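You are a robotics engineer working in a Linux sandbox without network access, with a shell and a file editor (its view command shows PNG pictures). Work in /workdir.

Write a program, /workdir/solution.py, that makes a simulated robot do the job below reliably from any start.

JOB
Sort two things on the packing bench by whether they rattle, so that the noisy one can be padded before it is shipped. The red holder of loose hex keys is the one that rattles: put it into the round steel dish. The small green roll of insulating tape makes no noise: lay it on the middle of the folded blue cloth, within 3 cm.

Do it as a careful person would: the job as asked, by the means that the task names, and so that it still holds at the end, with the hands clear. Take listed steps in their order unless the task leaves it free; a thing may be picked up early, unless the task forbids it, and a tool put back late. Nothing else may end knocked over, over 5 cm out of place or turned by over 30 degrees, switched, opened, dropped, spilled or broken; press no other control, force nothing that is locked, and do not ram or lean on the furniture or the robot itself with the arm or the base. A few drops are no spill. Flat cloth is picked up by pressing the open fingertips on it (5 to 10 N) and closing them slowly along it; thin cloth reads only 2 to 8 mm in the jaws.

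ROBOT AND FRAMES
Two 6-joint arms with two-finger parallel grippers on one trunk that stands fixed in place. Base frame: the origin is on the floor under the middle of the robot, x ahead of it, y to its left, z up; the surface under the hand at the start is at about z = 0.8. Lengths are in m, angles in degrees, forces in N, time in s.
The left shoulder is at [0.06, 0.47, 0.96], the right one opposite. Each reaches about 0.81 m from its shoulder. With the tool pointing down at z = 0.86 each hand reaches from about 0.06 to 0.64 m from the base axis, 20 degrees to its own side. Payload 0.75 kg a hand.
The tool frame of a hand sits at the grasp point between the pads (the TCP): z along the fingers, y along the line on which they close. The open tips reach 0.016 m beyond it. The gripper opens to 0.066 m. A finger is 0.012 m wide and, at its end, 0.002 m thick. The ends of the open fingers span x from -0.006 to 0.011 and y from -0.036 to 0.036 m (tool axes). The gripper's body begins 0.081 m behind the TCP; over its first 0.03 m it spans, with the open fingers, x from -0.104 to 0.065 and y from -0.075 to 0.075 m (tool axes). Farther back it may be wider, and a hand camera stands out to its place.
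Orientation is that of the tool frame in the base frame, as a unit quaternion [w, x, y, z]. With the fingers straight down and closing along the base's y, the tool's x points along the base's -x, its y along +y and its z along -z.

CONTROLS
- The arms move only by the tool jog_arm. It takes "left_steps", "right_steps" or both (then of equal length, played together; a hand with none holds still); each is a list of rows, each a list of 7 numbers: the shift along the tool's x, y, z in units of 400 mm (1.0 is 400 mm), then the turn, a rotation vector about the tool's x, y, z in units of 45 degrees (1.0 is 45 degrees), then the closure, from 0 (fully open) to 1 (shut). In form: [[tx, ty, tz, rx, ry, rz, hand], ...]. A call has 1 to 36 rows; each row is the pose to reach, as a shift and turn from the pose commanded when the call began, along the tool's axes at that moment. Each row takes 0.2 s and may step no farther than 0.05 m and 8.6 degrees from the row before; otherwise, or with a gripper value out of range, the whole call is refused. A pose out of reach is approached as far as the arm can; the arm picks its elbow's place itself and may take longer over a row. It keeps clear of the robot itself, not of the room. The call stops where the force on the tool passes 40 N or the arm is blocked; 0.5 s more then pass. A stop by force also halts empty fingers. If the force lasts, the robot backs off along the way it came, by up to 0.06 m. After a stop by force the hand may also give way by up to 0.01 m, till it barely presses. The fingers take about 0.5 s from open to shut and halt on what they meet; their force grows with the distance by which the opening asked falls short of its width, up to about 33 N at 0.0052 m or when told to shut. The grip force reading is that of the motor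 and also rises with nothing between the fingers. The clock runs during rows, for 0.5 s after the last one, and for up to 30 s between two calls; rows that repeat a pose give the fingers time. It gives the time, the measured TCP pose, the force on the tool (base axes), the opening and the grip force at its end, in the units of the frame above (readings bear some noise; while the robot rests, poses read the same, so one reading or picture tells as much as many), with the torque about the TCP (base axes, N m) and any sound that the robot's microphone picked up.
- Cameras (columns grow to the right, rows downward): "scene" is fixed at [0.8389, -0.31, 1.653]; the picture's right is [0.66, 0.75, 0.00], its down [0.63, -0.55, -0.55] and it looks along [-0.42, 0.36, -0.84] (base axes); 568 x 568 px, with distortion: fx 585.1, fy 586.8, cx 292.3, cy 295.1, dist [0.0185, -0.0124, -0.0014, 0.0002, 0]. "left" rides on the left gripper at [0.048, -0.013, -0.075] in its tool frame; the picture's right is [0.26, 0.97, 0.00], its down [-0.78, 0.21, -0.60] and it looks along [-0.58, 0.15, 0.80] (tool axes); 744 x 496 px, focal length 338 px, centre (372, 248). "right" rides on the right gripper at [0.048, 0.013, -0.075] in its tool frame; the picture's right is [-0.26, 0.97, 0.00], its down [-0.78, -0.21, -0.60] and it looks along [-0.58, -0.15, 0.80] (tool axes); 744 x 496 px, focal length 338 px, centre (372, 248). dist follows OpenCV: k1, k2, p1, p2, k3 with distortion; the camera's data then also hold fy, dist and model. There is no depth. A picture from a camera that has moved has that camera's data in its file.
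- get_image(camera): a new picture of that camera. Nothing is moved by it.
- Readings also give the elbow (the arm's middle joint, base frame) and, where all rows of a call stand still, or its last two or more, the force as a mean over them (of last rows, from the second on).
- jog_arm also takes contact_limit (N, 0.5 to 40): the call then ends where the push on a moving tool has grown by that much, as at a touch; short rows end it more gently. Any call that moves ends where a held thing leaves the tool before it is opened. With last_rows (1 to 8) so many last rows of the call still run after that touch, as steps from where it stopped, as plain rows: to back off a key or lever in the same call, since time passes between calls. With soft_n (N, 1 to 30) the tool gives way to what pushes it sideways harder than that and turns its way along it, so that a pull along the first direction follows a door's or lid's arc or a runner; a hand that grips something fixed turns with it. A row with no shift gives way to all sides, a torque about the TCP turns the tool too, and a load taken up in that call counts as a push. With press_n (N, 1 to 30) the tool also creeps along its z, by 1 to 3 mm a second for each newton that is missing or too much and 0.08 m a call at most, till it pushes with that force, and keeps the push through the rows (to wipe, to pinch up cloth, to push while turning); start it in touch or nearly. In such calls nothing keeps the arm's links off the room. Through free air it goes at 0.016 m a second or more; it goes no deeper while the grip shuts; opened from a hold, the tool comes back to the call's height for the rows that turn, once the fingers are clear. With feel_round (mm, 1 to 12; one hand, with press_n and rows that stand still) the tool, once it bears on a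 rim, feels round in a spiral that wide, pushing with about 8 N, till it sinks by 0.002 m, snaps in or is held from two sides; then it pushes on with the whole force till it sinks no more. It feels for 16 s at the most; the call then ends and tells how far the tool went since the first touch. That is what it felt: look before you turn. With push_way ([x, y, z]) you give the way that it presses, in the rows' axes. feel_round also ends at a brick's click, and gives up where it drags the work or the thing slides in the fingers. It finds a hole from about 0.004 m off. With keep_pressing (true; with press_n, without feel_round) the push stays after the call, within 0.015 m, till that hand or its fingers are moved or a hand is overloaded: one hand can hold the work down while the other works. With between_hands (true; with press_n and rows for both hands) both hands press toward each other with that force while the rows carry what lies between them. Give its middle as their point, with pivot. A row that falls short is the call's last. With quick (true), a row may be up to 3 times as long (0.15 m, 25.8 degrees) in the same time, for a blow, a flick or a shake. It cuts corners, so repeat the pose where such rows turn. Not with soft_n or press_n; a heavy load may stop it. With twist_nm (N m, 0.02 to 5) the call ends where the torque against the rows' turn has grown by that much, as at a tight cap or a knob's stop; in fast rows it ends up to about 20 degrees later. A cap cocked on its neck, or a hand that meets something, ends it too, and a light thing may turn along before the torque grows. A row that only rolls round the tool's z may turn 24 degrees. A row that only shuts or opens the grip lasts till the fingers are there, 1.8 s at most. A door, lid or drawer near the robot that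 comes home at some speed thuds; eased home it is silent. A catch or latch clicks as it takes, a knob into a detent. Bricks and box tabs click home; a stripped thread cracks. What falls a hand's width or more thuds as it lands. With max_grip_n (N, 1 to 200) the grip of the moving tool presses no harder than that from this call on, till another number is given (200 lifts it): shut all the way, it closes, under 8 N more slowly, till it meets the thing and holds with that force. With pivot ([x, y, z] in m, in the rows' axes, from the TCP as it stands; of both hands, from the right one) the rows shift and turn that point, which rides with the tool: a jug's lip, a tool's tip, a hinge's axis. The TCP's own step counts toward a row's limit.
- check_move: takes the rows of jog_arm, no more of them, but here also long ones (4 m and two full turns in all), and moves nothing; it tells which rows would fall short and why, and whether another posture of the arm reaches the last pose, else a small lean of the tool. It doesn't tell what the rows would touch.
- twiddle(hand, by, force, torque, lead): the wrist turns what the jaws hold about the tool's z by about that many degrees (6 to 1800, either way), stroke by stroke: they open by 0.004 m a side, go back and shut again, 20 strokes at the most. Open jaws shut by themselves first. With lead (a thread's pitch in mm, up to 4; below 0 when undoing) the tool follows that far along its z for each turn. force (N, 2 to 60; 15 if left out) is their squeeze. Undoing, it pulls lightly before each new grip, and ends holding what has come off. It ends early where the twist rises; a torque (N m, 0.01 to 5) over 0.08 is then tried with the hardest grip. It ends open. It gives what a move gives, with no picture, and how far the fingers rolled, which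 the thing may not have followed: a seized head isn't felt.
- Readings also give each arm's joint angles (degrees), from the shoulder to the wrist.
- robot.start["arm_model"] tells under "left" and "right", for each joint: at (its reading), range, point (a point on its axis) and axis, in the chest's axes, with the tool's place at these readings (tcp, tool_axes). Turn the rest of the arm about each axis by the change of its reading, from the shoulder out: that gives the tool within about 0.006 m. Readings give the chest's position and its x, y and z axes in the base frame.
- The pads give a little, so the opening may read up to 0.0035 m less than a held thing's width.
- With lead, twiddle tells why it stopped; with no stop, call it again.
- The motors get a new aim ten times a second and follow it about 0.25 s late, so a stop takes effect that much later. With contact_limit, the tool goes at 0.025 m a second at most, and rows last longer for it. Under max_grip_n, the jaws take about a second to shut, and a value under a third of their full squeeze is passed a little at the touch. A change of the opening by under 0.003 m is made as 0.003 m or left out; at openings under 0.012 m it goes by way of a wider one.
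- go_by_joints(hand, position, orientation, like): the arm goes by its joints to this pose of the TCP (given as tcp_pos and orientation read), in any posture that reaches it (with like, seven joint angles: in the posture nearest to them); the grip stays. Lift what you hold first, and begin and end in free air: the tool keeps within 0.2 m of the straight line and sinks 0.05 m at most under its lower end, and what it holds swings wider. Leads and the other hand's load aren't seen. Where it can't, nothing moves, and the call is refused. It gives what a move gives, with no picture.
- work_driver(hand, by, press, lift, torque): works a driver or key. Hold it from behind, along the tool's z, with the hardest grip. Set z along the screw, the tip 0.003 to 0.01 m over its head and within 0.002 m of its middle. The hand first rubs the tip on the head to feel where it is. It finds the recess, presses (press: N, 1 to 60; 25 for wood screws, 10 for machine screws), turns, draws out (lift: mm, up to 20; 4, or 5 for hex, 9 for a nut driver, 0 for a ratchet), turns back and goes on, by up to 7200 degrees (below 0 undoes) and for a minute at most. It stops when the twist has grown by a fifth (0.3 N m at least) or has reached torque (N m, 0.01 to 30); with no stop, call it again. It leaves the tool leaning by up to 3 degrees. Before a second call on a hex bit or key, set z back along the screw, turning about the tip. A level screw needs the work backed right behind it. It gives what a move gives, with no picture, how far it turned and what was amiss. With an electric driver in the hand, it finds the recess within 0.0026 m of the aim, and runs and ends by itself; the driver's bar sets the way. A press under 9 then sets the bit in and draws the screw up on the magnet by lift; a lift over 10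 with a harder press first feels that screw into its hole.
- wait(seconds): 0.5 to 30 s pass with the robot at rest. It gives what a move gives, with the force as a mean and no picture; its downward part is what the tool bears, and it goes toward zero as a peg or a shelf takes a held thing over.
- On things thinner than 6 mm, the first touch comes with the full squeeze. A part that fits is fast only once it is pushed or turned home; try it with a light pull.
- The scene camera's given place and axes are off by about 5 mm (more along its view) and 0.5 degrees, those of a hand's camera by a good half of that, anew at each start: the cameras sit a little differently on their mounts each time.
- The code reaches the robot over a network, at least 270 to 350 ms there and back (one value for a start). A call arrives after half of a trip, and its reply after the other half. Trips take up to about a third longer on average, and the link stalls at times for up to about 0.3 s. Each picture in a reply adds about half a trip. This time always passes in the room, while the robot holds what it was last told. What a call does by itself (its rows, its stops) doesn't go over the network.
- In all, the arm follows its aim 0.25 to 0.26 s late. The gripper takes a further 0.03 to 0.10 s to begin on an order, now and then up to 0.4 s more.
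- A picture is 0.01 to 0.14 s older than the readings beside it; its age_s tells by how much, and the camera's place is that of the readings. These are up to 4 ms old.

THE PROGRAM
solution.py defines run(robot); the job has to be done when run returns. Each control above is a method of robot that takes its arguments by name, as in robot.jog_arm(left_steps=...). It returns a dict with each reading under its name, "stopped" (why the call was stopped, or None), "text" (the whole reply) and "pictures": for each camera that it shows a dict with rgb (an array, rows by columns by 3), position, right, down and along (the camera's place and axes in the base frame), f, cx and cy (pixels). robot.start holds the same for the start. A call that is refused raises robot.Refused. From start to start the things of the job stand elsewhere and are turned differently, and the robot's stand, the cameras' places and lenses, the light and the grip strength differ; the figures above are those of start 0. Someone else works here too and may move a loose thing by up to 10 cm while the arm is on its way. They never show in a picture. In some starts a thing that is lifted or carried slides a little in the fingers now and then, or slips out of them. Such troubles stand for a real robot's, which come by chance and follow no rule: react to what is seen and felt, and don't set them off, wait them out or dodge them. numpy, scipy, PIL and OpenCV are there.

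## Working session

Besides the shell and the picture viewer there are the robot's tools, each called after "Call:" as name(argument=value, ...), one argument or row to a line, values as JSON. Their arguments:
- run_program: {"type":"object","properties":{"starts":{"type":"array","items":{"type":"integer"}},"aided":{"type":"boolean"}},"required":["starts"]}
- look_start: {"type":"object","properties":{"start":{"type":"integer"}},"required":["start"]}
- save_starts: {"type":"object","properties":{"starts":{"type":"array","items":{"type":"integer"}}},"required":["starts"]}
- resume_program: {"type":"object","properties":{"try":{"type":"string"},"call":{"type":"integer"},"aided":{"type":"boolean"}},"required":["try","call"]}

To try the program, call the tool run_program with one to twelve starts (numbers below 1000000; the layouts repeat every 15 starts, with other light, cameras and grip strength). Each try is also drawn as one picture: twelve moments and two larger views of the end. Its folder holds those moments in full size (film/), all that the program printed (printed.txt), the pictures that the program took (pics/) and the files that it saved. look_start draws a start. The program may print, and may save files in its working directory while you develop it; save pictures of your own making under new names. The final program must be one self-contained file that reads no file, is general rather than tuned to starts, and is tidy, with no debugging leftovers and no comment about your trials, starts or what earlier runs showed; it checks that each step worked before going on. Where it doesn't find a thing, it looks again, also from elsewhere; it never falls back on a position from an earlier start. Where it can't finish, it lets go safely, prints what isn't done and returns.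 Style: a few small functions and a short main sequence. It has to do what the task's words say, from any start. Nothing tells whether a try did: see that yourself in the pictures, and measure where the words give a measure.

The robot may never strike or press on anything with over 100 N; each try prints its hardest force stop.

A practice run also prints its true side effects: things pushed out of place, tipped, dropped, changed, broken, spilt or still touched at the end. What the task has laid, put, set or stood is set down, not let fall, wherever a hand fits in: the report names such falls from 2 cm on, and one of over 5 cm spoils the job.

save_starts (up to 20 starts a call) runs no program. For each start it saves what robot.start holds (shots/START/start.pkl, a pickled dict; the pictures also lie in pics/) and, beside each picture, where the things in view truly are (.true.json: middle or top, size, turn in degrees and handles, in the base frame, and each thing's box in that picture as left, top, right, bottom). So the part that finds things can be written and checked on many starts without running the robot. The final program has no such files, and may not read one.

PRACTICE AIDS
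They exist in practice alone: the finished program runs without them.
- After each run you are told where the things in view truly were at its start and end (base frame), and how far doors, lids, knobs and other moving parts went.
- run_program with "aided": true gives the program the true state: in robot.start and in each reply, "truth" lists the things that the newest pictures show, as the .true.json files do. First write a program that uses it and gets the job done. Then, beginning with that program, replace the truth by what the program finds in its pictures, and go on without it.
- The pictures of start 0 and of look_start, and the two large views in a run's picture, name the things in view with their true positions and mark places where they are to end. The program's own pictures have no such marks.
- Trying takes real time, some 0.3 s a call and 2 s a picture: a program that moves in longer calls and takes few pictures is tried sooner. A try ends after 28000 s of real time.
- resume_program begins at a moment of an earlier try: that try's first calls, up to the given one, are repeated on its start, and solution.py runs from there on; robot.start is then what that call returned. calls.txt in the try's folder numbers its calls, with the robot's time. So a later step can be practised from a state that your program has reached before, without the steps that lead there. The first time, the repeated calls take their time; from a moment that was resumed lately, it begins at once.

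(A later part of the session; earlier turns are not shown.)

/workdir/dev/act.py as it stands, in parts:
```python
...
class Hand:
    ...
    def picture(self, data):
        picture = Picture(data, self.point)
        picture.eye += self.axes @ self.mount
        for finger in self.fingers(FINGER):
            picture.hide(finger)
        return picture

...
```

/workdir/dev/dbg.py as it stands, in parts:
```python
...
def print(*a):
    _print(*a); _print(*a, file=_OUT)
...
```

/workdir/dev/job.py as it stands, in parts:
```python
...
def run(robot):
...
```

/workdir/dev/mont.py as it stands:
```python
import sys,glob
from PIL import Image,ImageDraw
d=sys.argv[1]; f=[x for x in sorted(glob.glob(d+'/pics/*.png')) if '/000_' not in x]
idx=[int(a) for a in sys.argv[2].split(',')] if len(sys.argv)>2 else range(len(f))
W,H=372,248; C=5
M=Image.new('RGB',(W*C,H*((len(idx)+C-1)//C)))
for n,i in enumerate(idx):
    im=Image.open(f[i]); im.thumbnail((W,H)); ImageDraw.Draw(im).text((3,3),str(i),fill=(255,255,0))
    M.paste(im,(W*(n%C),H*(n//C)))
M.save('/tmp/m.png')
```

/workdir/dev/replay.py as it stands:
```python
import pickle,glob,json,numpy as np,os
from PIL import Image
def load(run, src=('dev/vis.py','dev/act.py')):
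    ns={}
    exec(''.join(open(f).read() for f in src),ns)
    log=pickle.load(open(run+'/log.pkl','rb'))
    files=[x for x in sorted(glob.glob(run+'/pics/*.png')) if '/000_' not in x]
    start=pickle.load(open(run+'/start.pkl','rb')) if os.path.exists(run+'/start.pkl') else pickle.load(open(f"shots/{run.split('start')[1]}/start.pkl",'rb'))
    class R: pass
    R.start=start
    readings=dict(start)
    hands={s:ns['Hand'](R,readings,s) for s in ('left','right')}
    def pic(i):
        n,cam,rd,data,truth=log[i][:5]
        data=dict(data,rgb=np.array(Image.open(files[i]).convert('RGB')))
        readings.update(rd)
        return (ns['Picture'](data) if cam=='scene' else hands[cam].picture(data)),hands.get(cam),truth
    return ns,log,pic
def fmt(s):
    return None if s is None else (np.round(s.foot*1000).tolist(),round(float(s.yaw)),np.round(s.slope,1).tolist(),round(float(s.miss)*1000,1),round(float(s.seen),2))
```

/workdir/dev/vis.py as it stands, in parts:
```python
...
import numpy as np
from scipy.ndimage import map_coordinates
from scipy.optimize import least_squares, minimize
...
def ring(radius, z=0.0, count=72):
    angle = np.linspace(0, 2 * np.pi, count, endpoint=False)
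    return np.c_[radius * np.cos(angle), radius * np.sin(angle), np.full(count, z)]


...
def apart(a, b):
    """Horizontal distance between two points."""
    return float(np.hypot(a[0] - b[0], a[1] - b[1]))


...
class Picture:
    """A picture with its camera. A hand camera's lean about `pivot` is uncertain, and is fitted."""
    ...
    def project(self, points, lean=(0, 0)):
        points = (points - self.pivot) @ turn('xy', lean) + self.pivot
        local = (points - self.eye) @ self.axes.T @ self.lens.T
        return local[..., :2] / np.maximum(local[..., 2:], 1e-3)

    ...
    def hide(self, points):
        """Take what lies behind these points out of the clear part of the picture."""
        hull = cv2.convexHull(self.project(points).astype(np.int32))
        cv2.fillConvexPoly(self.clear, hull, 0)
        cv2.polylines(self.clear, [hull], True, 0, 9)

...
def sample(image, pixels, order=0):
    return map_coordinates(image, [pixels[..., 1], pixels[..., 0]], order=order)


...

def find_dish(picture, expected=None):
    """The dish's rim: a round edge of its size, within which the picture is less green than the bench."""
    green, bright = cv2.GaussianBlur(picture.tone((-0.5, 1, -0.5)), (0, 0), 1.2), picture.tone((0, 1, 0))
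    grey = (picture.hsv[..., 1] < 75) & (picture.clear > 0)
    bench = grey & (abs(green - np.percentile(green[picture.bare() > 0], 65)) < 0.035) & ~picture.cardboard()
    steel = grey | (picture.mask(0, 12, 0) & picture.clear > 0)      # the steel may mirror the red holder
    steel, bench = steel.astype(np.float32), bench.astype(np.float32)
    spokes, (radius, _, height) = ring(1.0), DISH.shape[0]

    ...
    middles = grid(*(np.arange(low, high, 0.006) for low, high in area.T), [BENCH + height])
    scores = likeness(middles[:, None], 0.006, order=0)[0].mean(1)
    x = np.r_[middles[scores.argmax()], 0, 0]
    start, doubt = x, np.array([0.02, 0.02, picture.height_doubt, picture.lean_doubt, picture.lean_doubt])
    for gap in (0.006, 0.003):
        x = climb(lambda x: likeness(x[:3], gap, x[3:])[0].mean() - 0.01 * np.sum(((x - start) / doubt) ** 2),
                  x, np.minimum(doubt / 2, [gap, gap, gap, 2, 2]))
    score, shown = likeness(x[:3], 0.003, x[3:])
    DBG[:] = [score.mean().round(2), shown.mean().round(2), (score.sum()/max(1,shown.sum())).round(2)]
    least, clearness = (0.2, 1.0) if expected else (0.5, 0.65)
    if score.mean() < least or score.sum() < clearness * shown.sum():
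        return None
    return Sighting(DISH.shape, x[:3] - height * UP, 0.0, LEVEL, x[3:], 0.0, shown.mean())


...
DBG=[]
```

```bash
cd /workdir && for s in 122; do grep -v '^[0-9]* [lr] d' runs/024_start$s/trace.txt | cut -c1-200; done; echo; for s in 74 76 95 107 172 81 80 70 61 89; do echo == $s; grep -B1 -A3 'look_at' runs/024_start$s/trace.txt | grep -v look_at | grep -v '^--' | cut -c1-200; done
```

```text
  pic 0 scene call 3 hex [0.399, 0.179, 0.814]131.0 stee[0.613, 0.207, 0.821]-151.0 insu[0.271, -0.017, 0.809]113.0 fold[0.382, -0.21, 0.81]-171.0
     find ('steel dish', None, [0.59, 1.0, 0.59])
     find_thing ([397, 196, 800], 131, [0.0, 0.0], [-0.0, -0.0], 0.9, 1.0, '')
  pic 1 left call 5 hex [0.399, 0.179, 0.814]131.0 stee[0.613, 0.207, 0.821]-151.0 insu[0.271, -0.017, 0.809]113.0 fold[0.382, -0.21, 0.81]-171.0
     look_at [319. 139. 960.]
     find ('steel dish', None, [0.25, 1.0, 0.25])
     find_thing ([407, 174, 802], 129, [0.0, 0.0], [-1.0, 0.1], 0.3, 1.0, '')
  pic 2 left call 7 hex [0.399, 0.179, 0.814]131.0 stee[0.613, 0.207, 0.821]-151.0 insu[0.271, -0.017, 0.809]113.0 fold[0.382, -0.21, 0.81]-171.0
     look_at [442. -19. 960.]
     find ('steel dish', None, [0.29, 1.0, 0.29])
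     find_thing ([375, 178, 821], -47, [0.0, 0.0], [0.5, 5.2], 0.4, 0.48, 'SIDE')
  pic 3 left call 9 hex [0.399, 0.179, 0.814]131.0 stee[0.613, 0.207, 0.821]-151.0 insu[0.271, -0.017, 0.809]113.0 fold[0.382, -0.21, 0.81]-171.0
     look_at [617. 198. 960.]
     find ('steel dish', ([609, 208, 793], 0, [0.0, 0.0], [-0.7, 3.0], 0.0, 1.0, ''), [0.66, 1.0, 0.66])
     find_thing None
     is_placed False
     survey False
   jaws [0.06] 0.059 0.0 [497. 253. 999.] 
     choose_grip [-47.31631243  15.           0.        ]
  pic 4 left call 12 hex [0.399, 0.179, 0.814]131.0 stee[0.613, 0.207, 0.821]-151.0 insu[0.271, -0.017, 0.809]113.0 fold[0.382, -0.21, 0.81]-171.0
     find_thing ([404, 176, 801], 128, [0.0, 0.0], [-1.2, -1.0], 0.3, 1.0, '')
  pic 5 left call 14 hex [0.399, 0.179, 0.814]131.0 stee[0.613, 0.207, 0.821]-151.0 insu[0.271, -0.017, 0.809]113.0 fold[0.382, -0.21, 0.81]-171.0
     find_thing ([404, 176, 803], -51, [0.0, 0.0], [-2.3, -1.7], 0.4, 1.0, '')
  pic 6 left call 22 hex [0.365, 0.267, 0.814]131.0 stee[0.613, 0.207, 0.821]-151.0 insu[0.271, -0.017, 0.809]113.0 fold[0.382, -0.21, 0.81]-171.0
     find_thing ([368, 267, 800], 129, [0.0, 0.0], [-0.7, 0.4], 0.1, 0.46, '')
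     choose_grip [-51.46016224  15.           0.        ]
  pic 7 left call 26 hex [0.365, 0.267, 0.814]131.0 stee[0.613, 0.207, 0.821]-151.0 insu[0.271, -0.017, 0.809]113.0 fold[0.382, -0.21, 0.81]-171.0
     find_thing ([370, 266, 801], -51, [0.0, 0.0], [-1.5, -1.9], 0.4, 0.94, '')
  pic 8 left call 34 hex [0.365, 0.267, 0.814]131.0 stee[0.613, 0.207, 0.821]-151.0 insu[0.271, -0.017, 0.809]113.0 fold[0.382, -0.21, 0.81]-171.0
     find_thing ([367, 264, 802], -51, [0.0, 0.0], [-3.6, -2.3], 0.3, 0.62, '')
     line_up ([367, 264, 802], -51, [0.0, 0.0], [-3.6, -2.3], 0.3, 0.62, '')
   jaws [0] 0.0355 32.9 [355. 276. 819.] 
     pick True
  pic 9 left call 43 hex [0.526, 0.245, 0.908]156.0 stee[0.613, 0.207, 0.821]-151.0 insu[0.271, -0.017, 0.809]113.0 fold[0.382, -0.21, 0.81]-171.0
     find_near (([526, 243, 893], -25, [0.2, 0.6], [0.0, 0.0], 0.2, 0.73, ''), 'exp', array([529., 244., 896.]))
     find ('steel dish', None, [0.04, 0.15, 0.29])
  pic 10 scene call 44 hex [0.526, 0.245, 0.908]156.0 stee[0.613, 0.207, 0.821]-151.0 insu[0.271, -0.017, 0.809]113.0 fold[0.382, -0.21, 0.81]-171.0
     find ('steel dish', None, [0.48, 0.92, 0.53])
  pic 11 left call 46 hex [0.61, 0.21, 0.908]156.0 stee[0.613, 0.207, 0.821]-151.0 insu[0.271, -0.017, 0.809]113.0 fold[0.382, -0.21, 0.81]-171.0
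     find ('steel dish', None, [0.29, 0.32, 0.92])
  pic 12 scene call 47 hex [0.61, 0.21, 0.908]156.0 stee[0.613, 0.207, 0.821]-151.0 insu[0.271, -0.017, 0.809]113.0 fold[0.382, -0.21, 0.81]-171.0
     find ('steel dish', ([611, 229, 800], 0, [0.0, 0.0], [0.0, 0.0], 0.0, 0.83, ''), [0.6, 0.83, 0.73])
   jaws [0.0515] 0.0406 0.0 [597. 224. 833.] 
     set_down True
     put_back None
     deliver True
  pic 13 scene call 65 hex [0.61, 0.219, 0.828]156.0 stee[0.61, 0.21, 0.821]-152.0 insu[0.271, -0.017, 0.809]113.0 fold[0.382, -0.21, 0.81]-171.0
     find ('steel dish', ([609, 235, 800], 0, [0.0, 0.0], [-0.0, -0.0], 0.0, 1.0, ''), [0.86, 1.0, 0.86])
     find_thing ([609, 224, 814], -11, [0.0, 0.0], [0.0, 0.0], 6.6, 0.98, '')
     is_placed True
     survey True
  pic 14 scene call 66 hex [0.61, 0.219, 0.828]156.0 stee[0.61, 0.21, 0.821]-152.0 insu[0.271, -0.017, 0.809]113.0 fold[0.382, -0.21, 0.81]-171.0
     find ('blue cloth', None, '')
     find_thing None
  pic 15 right call 68 hex [0.61, 0.219, 0.828]156.0 stee[0.61, 0.21, 0.821]-152.0 insu[0.271, -0.017, 0.809]113.0 fold[0.382, -0.21, 0.81]-171.0
     look_at [ 319. -139.  960.]
     find ('blue cloth', ([385, -208, 800], 9, [0.0, 0.0], [-1.7, 3.4], 1.2, 1.0, ''), '')
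     find_thing None
     is_placed False
  pic 16 right call 70 hex [0.61, 0.219, 0.828]156.0 stee[0.61, 0.21, 0.821]-152.0 insu[0.271, -0.017, 0.809]113.0 fold[0.382, -0.21, 0.81]-171.0
     look_at [ 385. -208.  800.]
     find ('blue cloth', ([387, -213, 800], 10, [0.0, 0.0], [-1.5, 2.7], 1.0, 1.05, ''), '')
     find_thing ([272, -10, 799], 74, [0.0, 0.0], [0.1, 3.4], 0.4, 0.73, '')
     is_placed False
     survey False
   jaws [0.037] 0.0371 0.1 [ 280. -290.  999.] 
     choose_grip [65.2829762  0.         0.       ]
  pic 17 right call 73 hex [0.61, 0.219, 0.828]156.0 stee[0.61, 0.21, 0.821]-152.0 insu[0.271, -0.017, 0.809]113.0 fold[0.382, -0.21, 0.81]-171.0
     find_thing ([271, -2, 799], 77, [0.0, 0.0], [0.2, 1.3], 0.2, 0.98, '')
  pic 18 right call 80 hex [0.61, 0.219, 0.828]156.0 stee[0.61, 0.21, 0.821]-152.0 insu[0.271, -0.017, 0.809]113.0 fold[0.382, -0.21, 0.81]-171.0
     find_thing ([269, -4, 799], 24, [0.0, 0.0], [-0.5, 0.4], 0.1, 0.88, '')
     line_up ([269, -4, 799], 24, [0.0, 0.0], [-0.5, 0.4], 0.1, 0.88, '')
   jaws [0] 0.0129 33.0 [246.   4. 810.] 
     pick True
  pic 19 right call 90 hex [0.61, 0.219, 0.828]156.0 stee[0.61, 0.21, 0.821]-152.0 insu[0.312, -0.268, 0.896]85.0 fold[0.382, -0.21, 0.81]-171.0
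     find_near (([313, -261, 885], 39, [-0.3, -2.6], [0.0, 0.0], 0.1, 0.6, ''), 'exp', array([ 314., -260.,  888.]))
     find ('blue cloth', ([384, -207, 800], 9, [0.0, 0.0], [-0.7, 2.3], 0.4, 0.21, ''), '')
  pic 20 scene call 91 hex [0.61, 0.219, 0.828]156.0 stee[0.61, 0.21, 0.821]-152.0 insu[0.312, -0.268, 0.896]85.0 fold[0.382, -0.21, 0.81]-171.0
     find ('blue cloth', None, '')
  pic 21 right call 93 hex [0.61, 0.219, 0.828]156.0 stee[0.61, 0.21, 0.821]-152.0 insu[0.382, -0.214, 0.907]85.0 fold[0.382, -0.21, 0.81]-171.0
     find ('blue cloth', ([390, -205, 800], 11, [0.0, 0.0], [-0.3, 1.2], 1.7, 0.3, ''), '')
   jaws [0.0287] 0.0289 0.0 [ 371. -190.  832.] 
     set_down True
     put_back None
     deliver True
  pic 22 scene call 107 hex [0.61, 0.219, 0.828]156.0 stee[0.61, 0.21, 0.821]-152.0 insu[0.386, -0.216, 0.83]84.0 fold[0.382, -0.21, 0.81]-171.0
     find ('blue cloth', None, '')
     find_thing None
   jaws [0.066] 0.0659 0.0 [ 291. -401. 1043.] 
  pic 23 right call 110 hex [0.61, 0.219, 0.828]156.0 stee[0.61, 0.21, 0.821]-152.0 insu[0.386, -0.216, 0.83]84.0 fold[0.382, -0.21, 0.81]-171.0
     look_at [ 319. -139.  960.]
     find ('blue cloth', ([385, -208, 800], 10, [0.0, 0.0], [-1.9, 3.3], 1.2, 1.01, ''), '')
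     find_thing ([385, -207, 820], 31, [0.0, 0.0], [-0.8, 4.1], 0.3, 0.92, '')
     is_placed True
     survey True
  pic 24 scene call 112 hex [0.61, 0.219, 0.828]156.0 stee[0.61, 0.21, 0.821]-152.0 insu[0.386, -0.216, 0.83]84.0 fold[0.382, -0.21, 0.81]-171.0
     find ('steel dish', ([608, 233, 800], 0, [0.0, 0.0], [-0.0, -0.0], 0.0, 1.0, ''), [0.87, 1.0, 0.87])
     find_thing ([608, 227, 814], 171, [0.0, 0.0], [-0.0, -0.0], 7.0, 0.96, 'SIDE')
     is_placed True
     survey True
  pic 25 scene call 113 hex [0.61, 0.219, 0.828]156.0 stee[0.61, 0.21, 0.821]-152.0 insu[0.386, -0.216, 0.83]84.0 fold[0.382, -0.21, 0.81]-171.0
     find ('blue cloth', None, '')
     find_thing None
  pic 26 right call 115 hex [0.61, 0.219, 0.828]156.0 stee[0.61, 0.21, 0.821]-152.0 insu[0.386, -0.216, 0.83]84.0 fold[0.382, -0.21, 0.81]-171.0
     look_at [ 319. -139.  960.]
     find ('blue cloth', ([385, -208, 800], 10, [0.0, 0.0], [-1.7, 3.3], 1.1, 0.99, ''), '')
     find_thing ([383, -206, 819], 41, [0.0, 0.0], [-0.2, 4.9], 0.4, 0.88, '')
     is_placed True
     survey True
L L L S grip15 grip15 lined picked down . S+ L L S grip0 lined picked down . L S+ S+ L S+ | pics 27 calls 116 t 244.2

== 74
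  pic 8 right call 44 hex [0.565, 0.267, 0.828]157.0 stee[0.563, 0.272, 0.821]173.0 insu[0.465, 0.075, 0.809]-35.0 fold[0.458, -0.127, 0.81]-94.0
     find ('blue cloth', ([465, -128, 800], 86, [0.0, 0.0], [-1.2, -3.4], 1.8, 0.91, ''), '')
     find_thing None
     is_placed False
  pic 16 right call 86 hex [0.565, 0.267, 0.828]157.0 stee[0.563, 0.272, 0.821]173.0 insu[0.459, -0.127, 0.83]-48.0 fold[0.458, -0.127, 0.81]-94.0
     find ('blue cloth', ([464, -128, 800], 86, [0.0, 0.0], [-1.1, -3.3], 1.9, 0.91, ''), '')
     find_thing ([455, -128, 815], 45, [0.0, 0.0], [-1.2, -0.4], 0.3, 1.0, '')
     is_placed True
  pic 19 right call 91 hex [0.565, 0.267, 0.828]157.0 stee[0.563, 0.272, 0.821]173.0 insu[0.459, -0.127, 0.83]-48.0 fold[0.458, -0.127, 0.81]-94.0
     find ('blue cloth', ([465, -128, 800], 86, [0.0, 0.0], [-1.1, -3.4], 1.8, 0.92, ''), '')
     find_thing ([454, -128, 815], 30, [0.0, 0.0], [-1.1, -0.4], 0.3, 1.0, '')
     is_placed True
== 76
  pic 8 right call 44 hex [0.593, 0.082, 0.828]146.0 stee[0.597, 0.078, 0.821]138.0 insu[0.257, -0.053, 0.809]160.0 fold[0.363, -0.236, 0.81]180.0
     find ('blue cloth', ([365, -245, 800], 5, [0.0, 0.0], [3.8, -0.7], 0.9, 0.96, ''), '')
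     find_thing ([242, -64, 795], 91, [0.0, 0.0], [5.0, 0.7], 0.2, 1.0, '')
     is_placed False
  pic 16 right call 86 hex [0.593, 0.082, 0.828]146.0 stee[0.597, 0.078, 0.821]138.0 insu[0.375, -0.239, 0.83]133.0 fold[0.363, -0.236, 0.81]180.0
     find ('blue cloth', ([365, -246, 800], 4, [0.0, 0.0], [4.0, -0.7], 0.9, 0.96, ''), '')
     find_thing ([379, -244, 810], 23, [0.0, 0.0], [3.0, 0.0], 0.4, 1.0, '')
     is_placed True
  pic 19 right call 91 hex [0.593, 0.082, 0.828]146.0 stee[0.597, 0.078, 0.821]138.0 insu[0.375, -0.239, 0.83]133.0 fold[0.363, -0.236, 0.81]180.0
     find ('blue cloth', ([365, -245, 800], 5, [0.0, 0.0], [3.9, -0.8], 0.9, 0.96, ''), '')
     find_thing ([377, -242, 809], 39, [0.0, 0.0], [3.2, 0.4], 0.4, 1.0, '')
     is_placed True
== 95
  pic 9 right call 52 hex [0.62, 0.162, 0.828]-31.0 stee[0.617, 0.161, 0.821]154.0 insu[0.354, 0.063, 0.809]160.0 fold[0.361, -0.226, 0.81]77.0
     find ('blue cloth', ([356, -219, 800], 81, [0.0, 0.0], [5.4, 1.6], 0.9, 0.89, ''), '')
     find_thing None
     is_placed False
  pic 16 right call 91 hex [0.62, 0.162, 0.828]-31.0 stee[0.617, 0.161, 0.821]154.0 insu[0.356, -0.23, 0.83]139.0 fold[0.359, -0.228, 0.81]77.0
     find ('blue cloth', ([355, -221, 800], 82, [0.0, 0.0], [5.2, 1.5], 0.9, 0.85, ''), '')
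     find_thing ([358, -237, 814], 23, [0.0, 0.0], [1.2, 0.6], 0.3, 1.0, '')
     is_placed True
  pic 19 right call 96 hex [0.62, 0.162, 0.828]-31.0 stee[0.617, 0.161, 0.821]154.0 insu[0.356, -0.23, 0.83]139.0 fold[0.359, -0.228, 0.81]77.0
     find ('blue cloth', ([354, -221, 800], 172, [0.0, 0.0], [5.3, 1.5], 0.9, 0.87, ''), '')
     find_thing ([357, -235, 815], 28, [0.0, 0.0], [1.8, 0.8], 0.3, 1.0, '')
     is_placed True
== 107
  pic 10 right call 57 hex [0.618, 0.212, 0.828]157.0 stee[0.613, 0.207, 0.821]-151.0 insu[0.271, -0.017, 0.809]113.0 fold[0.382, -0.21, 0.81]-171.0
     find ('blue cloth', ([385, -214, 800], 100, [0.0, 0.0], [-2.2, 3.0], 0.9, 1.01, ''), '')
     find_thing ([271, -16, 800], 79, [0.0, 0.0], [-0.6, 3.1], 0.2, 0.77, '')
     is_placed False
  pic 17 right call 98 hex [0.618, 0.212, 0.828]157.0 stee[0.613, 0.207, 0.821]-151.0 insu[0.386, -0.208, 0.83]87.0 fold[0.382, -0.21, 0.81]-171.0
     find ('blue cloth', ([386, -214, 800], 10, [0.0, 0.0], [-1.9, 3.1], 1.0, 1.03, ''), '')
     find_thing ([386, -204, 821], 38, [0.0, 0.0], [-0.6, 4.0], 0.3, 1.0, '')
     is_placed True
  pic 20 right call 103 hex [0.618, 0.212, 0.828]157.0 stee[0.613, 0.207, 0.821]-151.0 insu[0.386, -0.208, 0.83]87.0 fold[0.382, -0.21, 0.81]-171.0
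     find ('blue cloth', ([385, -214, 800], 10, [0.0, 0.0], [-1.9, 3.0], 1.1, 1.04, ''), '')
     find_thing ([384, -204, 821], 48, [0.0, 0.0], [-0.5, 4.3], 0.3, 1.0, '')
     is_placed True
== 172
  pic 8 right call 45 hex [0.614, 0.107, 0.828]-35.0 stee[0.609, 0.109, 0.821]33.0 insu[0.297, -0.021, 0.809]90.0 fold[0.467, -0.335, 0.81]-140.0
     find ('blue cloth', ([470, -339, 800], 43, [0.0, 0.0], [0.0, -3.1], 1.4, 0.93, ''), '')
     find_thing None
     is_placed False
  pic 18 right call 100 hex [0.614, 0.107, 0.828]-35.0 stee[0.609, 0.109, 0.821]33.0 insu[0.467, -0.331, 0.83]44.0 fold[0.467, -0.335, 0.81]-140.0
     find ('blue cloth', ([470, -338, 800], 43, [0.0, 0.0], [0.1, -3.1], 1.4, 0.92, ''), '')
     find_thing ([464, -334, 814], -2, [0.0, 0.0], [-0.1, -1.4], 0.3, 1.0, '')
     is_placed True
  pic 21 right call 105 hex [0.614, 0.107, 0.828]-35.0 stee[0.609, 0.109, 0.821]33.0 insu[0.467, -0.331, 0.83]44.0 fold[0.467, -0.335, 0.81]-140.0
     find ('blue cloth', ([468, -338, 800], 42, [0.0, 0.0], [0.3, -2.9], 1.4, 0.9, ''), '')
     find_thing ([464, -335, 813], 24, [0.0, 0.0], [-0.2, -1.1], 0.2, 1.0, '')
     is_placed True
== 81
  pic 10 right call 55 hex [0.578, 0.132, 0.828]149.0 stee[0.572, 0.123, 0.821]22.0 insu[0.532, -0.061, 0.809]0.0 fold[0.481, -0.335, 0.81]110.0
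     find ('blue cloth', ([479, -339, 800], 19, [0.0, 0.0], [0.3, -1.0], 1.2, 0.91, ''), '')
     find_thing None
     is_placed False
  pic 17 right call 94 hex [0.578, 0.132, 0.828]149.0 stee[0.572, 0.123, 0.821]22.0 insu[0.476, -0.34, 0.83]-25.0 fold[0.481, -0.335, 0.81]110.0
     find ('blue cloth', ([479, -338, 800], 18, [0.0, 0.0], [0.3, -1.1], 1.2, 0.88, ''), '')
     find_thing ([474, -344, 818], 89, [0.0, 0.0], [-0.1, -0.3], 0.3, 1.0, '')
     is_placed True
  pic 20 right call 99 hex [0.578, 0.132, 0.828]149.0 stee[0.572, 0.123, 0.821]22.0 insu[0.476, -0.34, 0.83]-25.0 fold[0.481, -0.335, 0.81]110.0
     find ('blue cloth', ([480, -337, 800], 18, [0.0, 0.0], [0.6, -1.0], 1.1, 0.85, ''), '')
     find_thing ([474, -343, 817], 25, [0.0, 0.0], [0.1, -0.2], 0.3, 1.0, '')
     is_placed True
== 80
  pic 1 left call 5 hex [0.261, 0.172, 0.814]-22.0 stee[0.617, 0.161, 0.821]154.0 insu[0.354, 0.063, 0.809]160.0 fold[0.361, -0.226, 0.81]77.0
     find ('steel dish', ([610, 164, 798], 0, [0.0, 0.0], [-0.1, 1.6], 0.0, 0.96, ''), [0.84, 0.96, 0.87])
     find_thing None
     is_placed False
  pic 10 left call 59 hex [0.618, 0.158, 0.828]-33.0 stee[0.617, 0.161, 0.821]154.0 insu[0.354, 0.063, 0.809]160.0 fold[0.361, -0.226, 0.81]77.0
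     find ('steel dish', ([617, 167, 800], 0, [0.0, 0.0], [0.1, -0.4], 0.0, 0.94, ''), [1.06, 0.94, 1.13])
     find_thing None
     is_placed True
  pic 19 left call 103 hex [0.618, 0.158, 0.828]-33.0 stee[0.617, 0.161, 0.821]154.0 insu[0.359, -0.232, 0.83]136.0 fold[0.359, -0.228, 0.81]77.0
     find ('steel dish', ([612, 162, 800], 0, [0.0, 0.0], [-1.1, 0.6], 0.0, 0.95, ''), [1.07, 0.95, 1.12])
     find_thing None
     is_placed True
== 70
  pic 1 left call 5 hex [0.312, 0.187, 0.814]120.0 stee[0.737, 0.216, 0.821]-174.0 insu[0.529, 0.013, 0.809]-169.0 fold[0.485, -0.174, 0.81]76.0
     find ('steel dish', ([739, 223, 802], 0, [0.0, 0.0], [0.4, 1.4], 0.0, 1.0, ''), [1.43, 1.0, 1.43])
     find_thing None
     is_placed False
  pic 8 left call 49 hex [0.741, 0.219, 0.828]159.0 stee[0.737, 0.216, 0.821]-173.0 insu[0.529, 0.013, 0.809]-169.0 fold[0.485, -0.174, 0.81]76.0
     find ('steel dish', ([739, 222, 799], 0, [0.0, 0.0], [0.0, 1.9], 0.0, 0.96, ''), [1.36, 0.96, 1.42])
     find_thing ([751, 230, 818], 162, [0.0, 0.0], [1.6, -0.2], 0.9, 0.48, '')
     is_placed True
  pic 19 left call 103 hex [0.741, 0.219, 0.828]159.0 stee[0.737, 0.216, 0.821]-173.0 insu[0.477, -0.168, 0.83]174.0 fold[0.485, -0.174, 0.81]76.0
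     find ('steel dish', ([745, 224, 798], 0, [0.0, 0.0], [0.5, 0.2], 0.0, 0.88, ''), [1.24, 0.88, 1.4])
     find_thing ([752, 231, 818], 161, [0.0, 0.0], [2.2, -0.4], 0.8, 0.62, '')
     is_placed True
== 61
  pic 12 right call 59 hex [0.59, 0.068, 0.828]147.0 stee[0.597, 0.078, 0.821]138.0 insu[0.257, -0.053, 0.809]160.0 fold[0.363, -0.236, 0.81]180.0
     find ('blue cloth', ([365, -242, 800], 5, [0.0, 0.0], [3.9, -1.0], 0.8, 0.95, ''), '')
     find_thing ([240, -62, 795], 81, [0.0, 0.0], [4.8, 0.6], 0.2, 1.0, '')
     is_placed False
== 89
  pic 1 left call 5 hex [0.328, 0.055, 0.814]178.0 stee[0.563, 0.272, 0.821]173.0 insu[0.465, 0.075, 0.809]-35.0 fold[0.458, -0.127, 0.81]-94.0
     find ('steel dish', ([564, 266, 798], 0, [0.0, 0.0], [1.9, 0.6], 0.0, 0.4, ''), [0.53, 0.4, 1.32])
     find_thing ([329, 37, 801], 177, [0.0, 0.0], [1.2, 0.4], 0.3, 0.48, '')
     is_placed False
  pic 2 left call 7 hex [0.328, 0.055, 0.814]178.0 stee[0.563, 0.272, 0.821]173.0 insu[0.465, 0.075, 0.809]-35.0 fold[0.458, -0.127, 0.81]-94.0
     find ('steel dish', ([562, 269, 807], 0, [0.0, 0.0], [1.6, 1.3], 0.0, 0.89, ''), [1.14, 0.89, 1.29])
     find_thing None
     is_placed False
  pic 9 left call 48 hex [0.568, 0.273, 0.828]159.0 stee[0.563, 0.272, 0.821]173.0 insu[0.465, 0.075, 0.809]-35.0 fold[0.458, -0.127, 0.81]-94.0
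     find ('steel dish', ([570, 262, 799], 0, [0.0, 0.0], [-0.0, -0.6], 0.0, 0.42, ''), [0.59, 0.42, 1.41])
     find_thing ([545, 254, 827], 152, [0.0, 0.0], [0.4, 1.7], 2.7, 0.44, '')
     is_placed True
  pic 10 left call 50 hex [0.568, 0.273, 0.828]159.0 stee[0.563, 0.272, 0.821]173.0 insu[0.465, 0.075, 0.809]-35.0 fold[0.458, -0.127, 0.81]-94.0
     find ('steel dish', ([562, 269, 806], 0, [0.0, 0.0], [1.5, 1.3], 0.0, 0.9, ''), [1.27, 0.9, 1.41])
     find_thing ([576, 278, 821], 158, [0.0, 0.0], [5.0, -0.8], 1.1, 0.69, '')
     is_placed True
  pic 19 left call 93 hex [0.568, 0.273, 0.828]159.0 stee[0.563, 0.272, 0.821]173.0 insu[0.457, -0.13, 0.83]-68.0 fold[0.458, -0.127, 0.81]-94.0
     find ('steel dish', ([561, 264, 804], 0, [0.0, 0.0], [0.6, -0.4], 0.0, 0.4, ''), [0.56, 0.4, 1.39])
     find_thing ([488, 263, 855], 157, [1.7, -27.2], [0.0, 0.0], 1.1, 0.25, 'SIDE')
     is_placed True
  pic 20 left call 95 hex [0.568, 0.273, 0.828]159.0 stee[0.563, 0.272, 0.821]173.0 insu[0.457, -0.13, 0.83]-68.0 fold[0.458, -0.127, 0.81]-94.0
     find ('steel dish', ([562, 270, 809], 0, [0.0, 0.0], [1.9, 0.7], 0.0, 0.9, ''), [1.29, 0.9, 1.44])
     find_thing ([577, 281, 825], 158, [0.0, 0.0], [5.8, -1.7], 1.0, 0.71, '')
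     is_placed True
```

View /workdir/runs/024_start122/film.png

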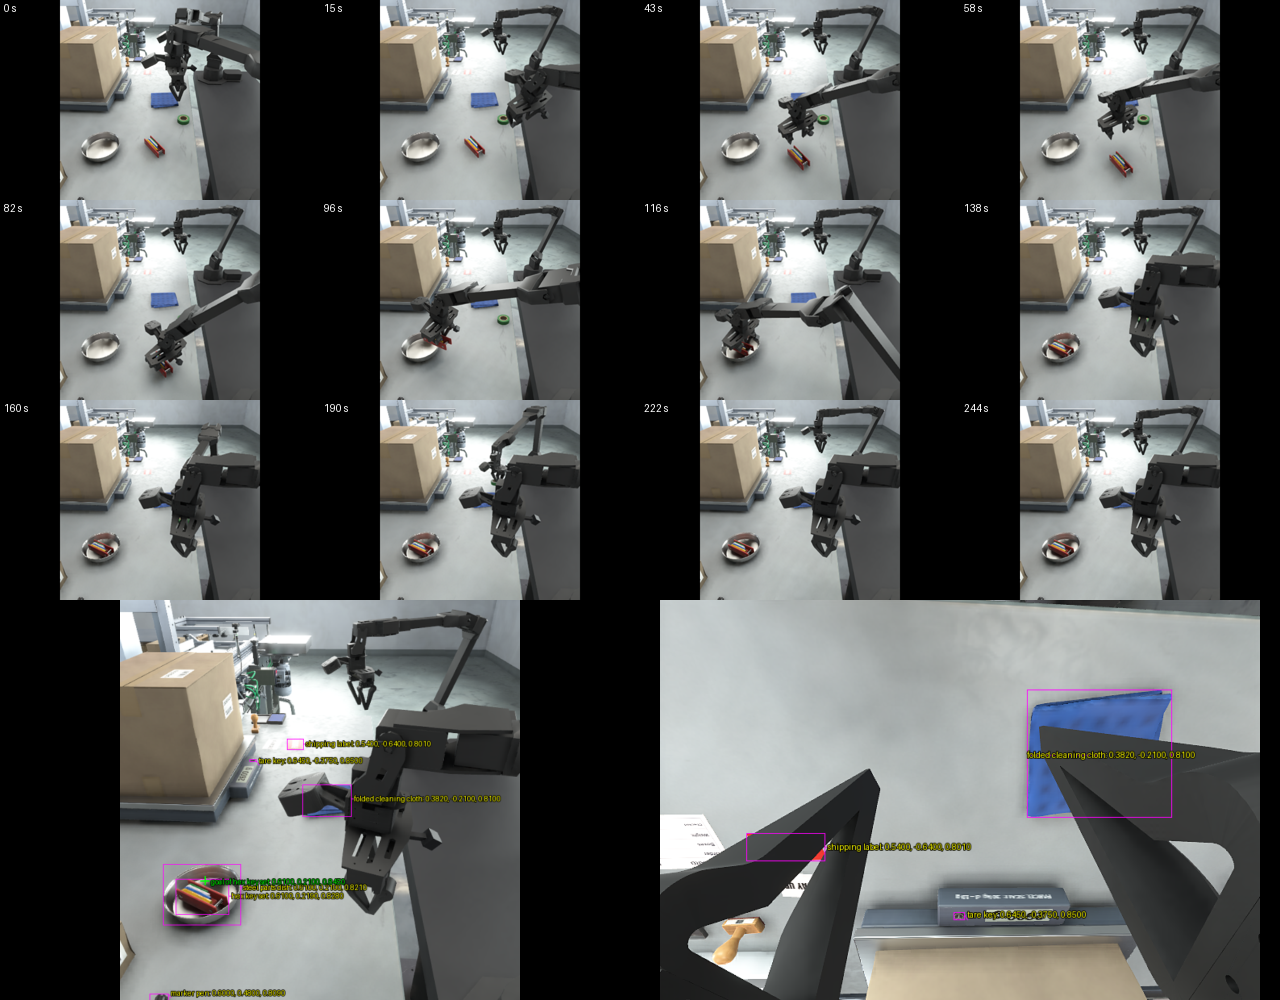

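```bash
cd /workdir && cat > dev/t_dishscore.py <<'EOF'
import pickle,json,sys,os; sys.path.insert(0,'dev')
import importlib; V=importlib.import_module(sys.argv[1] if len(sys.argv)>1 else 'vis')
import numpy as np,cv2
from multiprocessing import Pool
def one(i):
    s=pickle.load(open(f'shots/{i}/start.pkl','rb')); p=V.Picture(s['pictures']['scene'])
    T={t['name'][:4]:t for t in json.load(open(f'shots/{i%15}/pics/000_scene.true.json'))['things']}
    c=np.array(T['stee']['centre'])
    f=V.find_dish(p); a=list(V.DBG); e=np.nan if f is None else V.apart(f.foot,c)*1000
    p.hide(np.r_[V.ring(.095,0.8),V.ring(.095,.845)]+[c[0],c[1],0])
    V.find_dish(p); b=list(V.DBG)
    return [i,e,*a,*b]
if __name__=='__main__':
    R=np.array(Pool(2).map(one,range(180)),float); np.set_printoptions(suppress=True,precision=2,linewidth=200)
    np.save('/tmp/dish.npy',R)
    print(R[np.argsort(R[:,4])][:14]); print(R[np.argsort(R[:,2])][:8]); print(R[np.argsort(-R[:,5])][:10]); print(np.nanpercentile(R,[5,50,95,100],axis=0))
EOF
time OMP_NUM_THREADS=1 python dev/t_dishscore.py; python dev/mont.py runs/024_start122 1,2,3,9,11,12,13,15,16,23
```

```text
[[122.      nan   0.65   1.     0.65   0.29   0.41   0.7 ]
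 [ 97.     8.9    0.67   1.     0.67   0.41   0.84   0.49]
 [117.     1.79   0.68   1.     0.68   0.28   0.58   0.49]
 [123.     3.4    0.72   1.     0.72   0.26   0.69   0.38]
 [ 58.     4.49   0.73   1.     0.73   0.3    0.55   0.55]
 [ 77.     9.28   0.75   1.     0.76   0.34   0.9    0.37]
 [110.     9.37   0.78   1.     0.78   0.2    0.87   0.23]
 [ 49.     6.41   0.72   0.92   0.79   0.28   0.9    0.31]
 [ 26.     5.85   0.78   0.95   0.82   0.22   0.68   0.33]
 [116.     8.51   0.7    0.82   0.86   0.28   0.33   0.83]
 [ 99.    10.37   0.86   1.     0.86   0.23   0.45   0.51]
 [ 48.     1.49   0.68   0.79   0.86   0.26   0.99   0.26]
 [ 12.    11.03   0.87   1.     0.87   0.28   0.5    0.56]
 [127.    20.56   0.87   0.99   0.88   0.24   0.46   0.52]]
[[ 22.     5.02   0.56   0.56   1.     0.21   0.54   0.38]
 [ 80.    12.77   0.56   0.58   0.97   0.24   0.72   0.34]
 [ 70.     0.91   0.59   0.53   1.11   0.23   0.53   0.44]
 [ 20.     6.53   0.61   0.62   0.98   0.13   0.85   0.15]
 [ 29.    12.67   0.65   0.6    1.09   0.24   0.26   0.9 ]
 [122.      nan   0.65   1.     0.65   0.29   0.41   0.7 ]
 [ 97.     8.9    0.67   1.     0.67   0.41   0.84   0.49]
 [153.     7.8    0.67   0.64   1.04   0.31   0.47   0.65]]
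[[ 41.     3.93   1.08   1.     1.08   0.5    0.72   0.7 ]
 [137.    11.72   1.14   0.99   1.15   0.48   0.85   0.57]
 [ 89.     1.65   0.98   1.     0.98   0.47   0.79   0.6 ]
 [179.     9.72   1.17   1.     1.17   0.46   0.63   0.72]
 [ 24.     8.41   1.19   1.     1.19   0.45   0.68   0.66]
 [159.     7.17   0.96   0.99   0.98   0.45   0.95   0.48]
 [168.     9.52   0.94   0.68   1.39   0.43   0.77   0.56]
 [ 44.     9.58   0.91   0.67   1.36   0.42   0.56   0.75]
 [ 75.     1.7    1.2    1.     1.2    0.42   0.72   0.59]
 [ 85.     4.99   1.3    1.     1.3    0.41   0.42   0.97]]
[[  8.95   1.79   0.68   0.69   0.86   0.2    0.33   0.28]
 [ 89.5    6.99   1.1    1.     1.16   0.3    0.57   0.52]
 [170.05  15.94   1.37   1.     1.38   0.41   0.92   0.92]
 [179.    20.56   1.43   1.     1.44   0.5    1.     1.33]]
real	2m31.976s
user	3m27.602s
sys	1m22.487s
```

View /tmp/m.png

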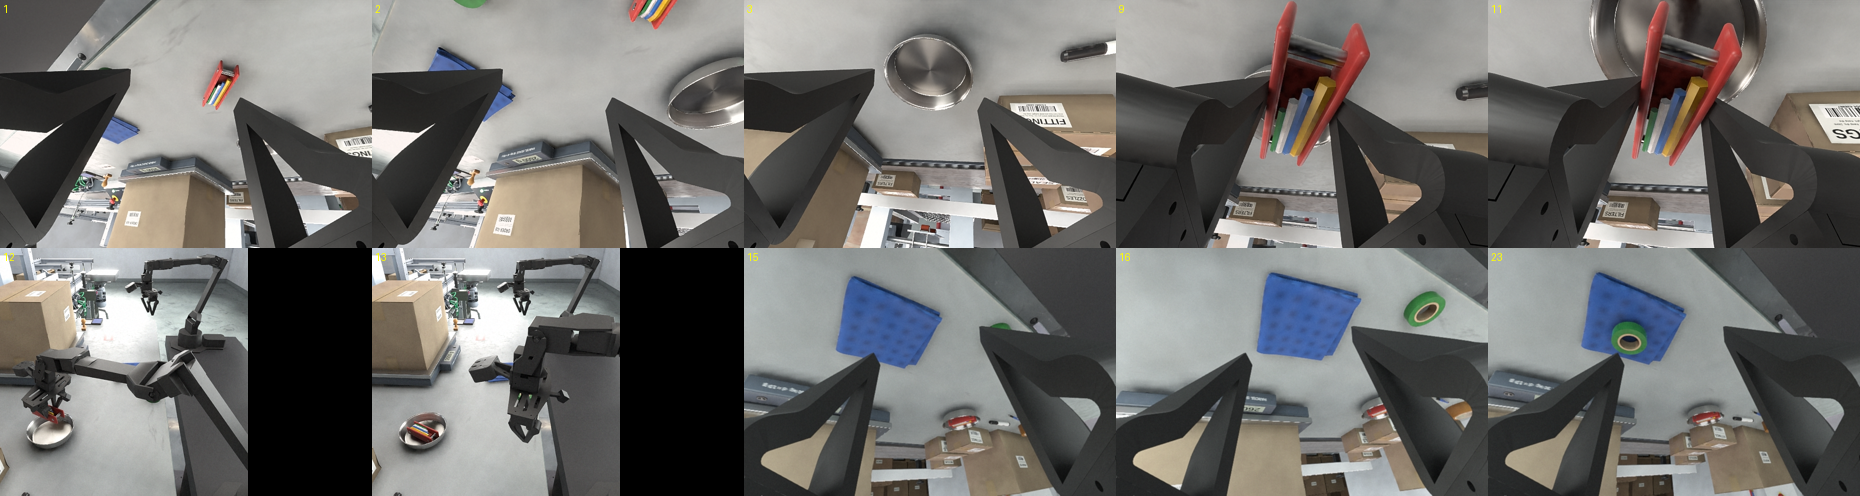

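```bash
cd /workdir && python - <<'EOF'
s=open('dev/vis.py').read()
old=s[s.index("    DBG[:] = "):s.index("    least, clearness")]
s=s.replace(old,"""    rim = edge_along(bright, picture.project(x[:3] + radius * spokes, x[3:]))
    DBG[:] = [score.mean(), shown.mean(), score.sum()/max(1,shown.sum()), (rim*shown).sum()/max(1,shown.sum()), *x]
""")
s=s.replace("def find_dish(",'''def edge_along(image, loop):
    """For each pixel of a closed loop: 1 where an edge runs along it, -1 where one crosses it, 0 with none."""
    down, right = np.gradient(image)
    slope = right + 1j * down
    tangent = (np.roll(loop, 1, 0) - np.roll(loop, -1, 0)) @ [1, 1j]
    way, strength = (sample(gaussian_filter(values, 1.5), loop, 1) for values in (slope ** 2, abs(slope) ** 2))
    return -(way * np.exp(-2j * np.angle(tangent))).real / (strength + 0.015 ** 2)


def find_dish(''').replace("import map_coordinates","import gaussian_filter, map_coordinates")
open('dev/vis_try.py','w').write(s)
EOF
cat > dev/t_dishhand.py <<'EOF'
import sys,re; sys.path.insert(0,'dev')
from replay import *
from multiprocessing import Pool
def one(run):
    ns,log,pic=load(run,(sys.argv[1],'dev/act.py'))
    lines=open(run+'/trace.txt').read().split('\n'); out=[]
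    for k,l in enumerate(lines):
        m=re.match(r'  pic (\d+) (left|scene)',l)
        if not m or not any("find ('steel" in x for x in lines[k+1:k+3] if not x.startswith('  pic')): continue
        i=int(m[1]); p,h,truth=pic(i)
        T={t['name'][:4]:t for t in truth}
        if 'stee' not in T or 'hex ' not in T: continue
        c=np.array(T['stee']['centre']); t=np.array(T['hex ']['centre']); held=t[2]>0.87; exp=None
        if m[2]=='scene' and not held and i>0 and 'is_placed True' not in ' '.join(lines[k:k+5]): continue
        if m[2]=='scene' and '016_' in run: continue
        if held and h:
            p.hide(ns['HOLDER'].shape@ns['turn']('z',T['hex ']['yaw']).T+t-[0,0,0.014])
            exp=ns['Sighting'](None,np.r_[c[:2],0.8],0,0,0,0,0)
        f=ns['find_dish'](p,exp); D=ns['DBG']
        out.append([int(run[5:8]),int(run.split('start')[1]),i,(m[2]=='left')*(1+held),f is not None,np.hypot(*(D[4:6]-c[:2]))*1000,*D[:4]])
    return out
if __name__=='__main__':
    runs=[r for a in sys.argv[2:] for r in sorted(glob.glob(a)) if os.path.exists(r+'/start.pkl')]
    R=np.array(sum(Pool(2).map(one,runs),[]),float); np.save('/tmp/dh.npy',R); print(R.shape)
EOF
sed -i 's/return \[i,e,\*a,\*b\]/return [i,e,*a[:4],*b[:4]]/; s/print(R\[np.argsort(R\[:,4\]).*/print(R[np.argsort(R[:,5])][:10]); print(R[np.argsort(-R[:,9]*R[:,7])][:10]);print(R[np.argsort(-R[:,9])][:10]); print(np.nanpercentile(R,[5,50,95,100],axis=0))/' dev/t_dishscore.py
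export OMP_NUM_THREADS=1 OPENBLAS_NUM_THREADS=1; time python dev/t_dishscore.py vis_try; time python dev/t_dishhand.py dev/vis_try.py 'runs/01[0367]_*' 'runs/024_*'
```

```text
[[127.    20.56   0.87   0.99   0.88   0.49   0.24   0.46   0.52   0.2 ]
 [ 77.     9.28   0.75   1.     0.76   0.51   0.34   0.9    0.37   0.36]
 [ 12.    11.03   0.87   1.     0.87   0.53   0.28   0.5    0.56   0.54]
 [173.     5.49   1.08   1.     1.08   0.56   0.4    0.54   0.75   0.32]
 [ 96.    17.38   0.89   1.     0.89   0.57   0.24   0.46   0.52   0.45]
 [  3.     6.72   0.92   1.     0.92   0.58   0.33   0.39   0.85   0.5 ]
 [117.     1.79   0.68   1.     0.68   0.58   0.28   0.58   0.49   0.27]
 [110.     9.37   0.78   1.     0.78   0.59   0.2    0.87   0.23   0.13]
 [162.    14.59   0.74   0.75   0.99   0.59   0.11   0.29   0.37   0.37]
 [ 99.    10.37   0.86   1.     0.86   0.59   0.23   0.45   0.51   0.2 ]]
[[137.    11.72   1.14   0.99   1.15   0.63   0.48   0.85   0.57   0.46]
 [ 38.     5.8    1.34   1.     1.34   0.89   0.3    1.     0.3    0.39]
 [ 81.     5.33   1.34   1.     1.34   0.85   0.29   0.8    0.36   0.46]
 [ 42.    15.16   1.     1.     1.     0.68   0.38   0.65   0.59   0.56]
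 [152.    11.03   1.23   1.     1.23   0.82   0.39   0.69   0.56   0.47]
 [ 77.     9.28   0.75   1.     0.76   0.51   0.34   0.9    0.37   0.36]
 [112.     1.84   1.03   1.     1.03   0.8    0.34   0.54   0.64   0.6 ]
 [ 74.    13.93   1.25   1.     1.25   0.71   0.25   0.64   0.39   0.48]
 [  5.     5.29   1.29   1.     1.29   0.85   0.36   0.56   0.65   0.56]
 [174.     3.17   1.19   1.     1.19   0.87   0.2    0.96   0.21   0.32]]
[[164.    10.74   0.93   1.     0.93   0.72   0.23   0.17   1.33   0.83]
 [  1.     0.17   1.05   1.     1.05   0.76   0.27   0.3    0.91   0.79]
 [ 29.    12.67   0.65   0.6    1.09   0.7    0.24   0.26   0.9    0.7 ]
 [ 31.     6.87   1.24   1.     1.24   0.84   0.37   0.42   0.88   0.69]
 [ 91.     7.7    1.4    1.     1.4    0.86   0.33   0.42   0.79   0.69]
 [170.     6.96   1.04   0.81   1.29   0.88   0.39   0.42   0.92   0.67]
 [105.     7.79   1.3    1.     1.3    0.8    0.28   0.45   0.61   0.67]
 [ 16.     4.65   1.4    1.     1.4    0.87   0.35   0.39   0.9    0.67]
 [101.     8.34   1.02   0.74   1.39   0.84   0.39   0.35   1.13   0.65]
 [ 11.     4.29   0.88   0.81   1.09   0.6    0.23   0.25   0.91   0.65]]
[[  8.95   1.79   0.68   0.69   0.85   0.59   0.2    0.33   0.28   0.12]
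 [ 89.5    6.99   1.1    1.     1.16   0.84   0.3    0.57   0.52   0.38]
 [170.05  15.94   1.37   1.     1.38   0.9    0.41   0.92   0.92   0.65]
 [179.    20.56   1.43   1.     1.44   0.91   0.5    1.     1.33   0.83]]
(307, 10)
real	2m27.346s
user	3m34.460s
sys	1m6.425s

real	1m49.269s
user	2m32.853s
sys	0m44.566s
```

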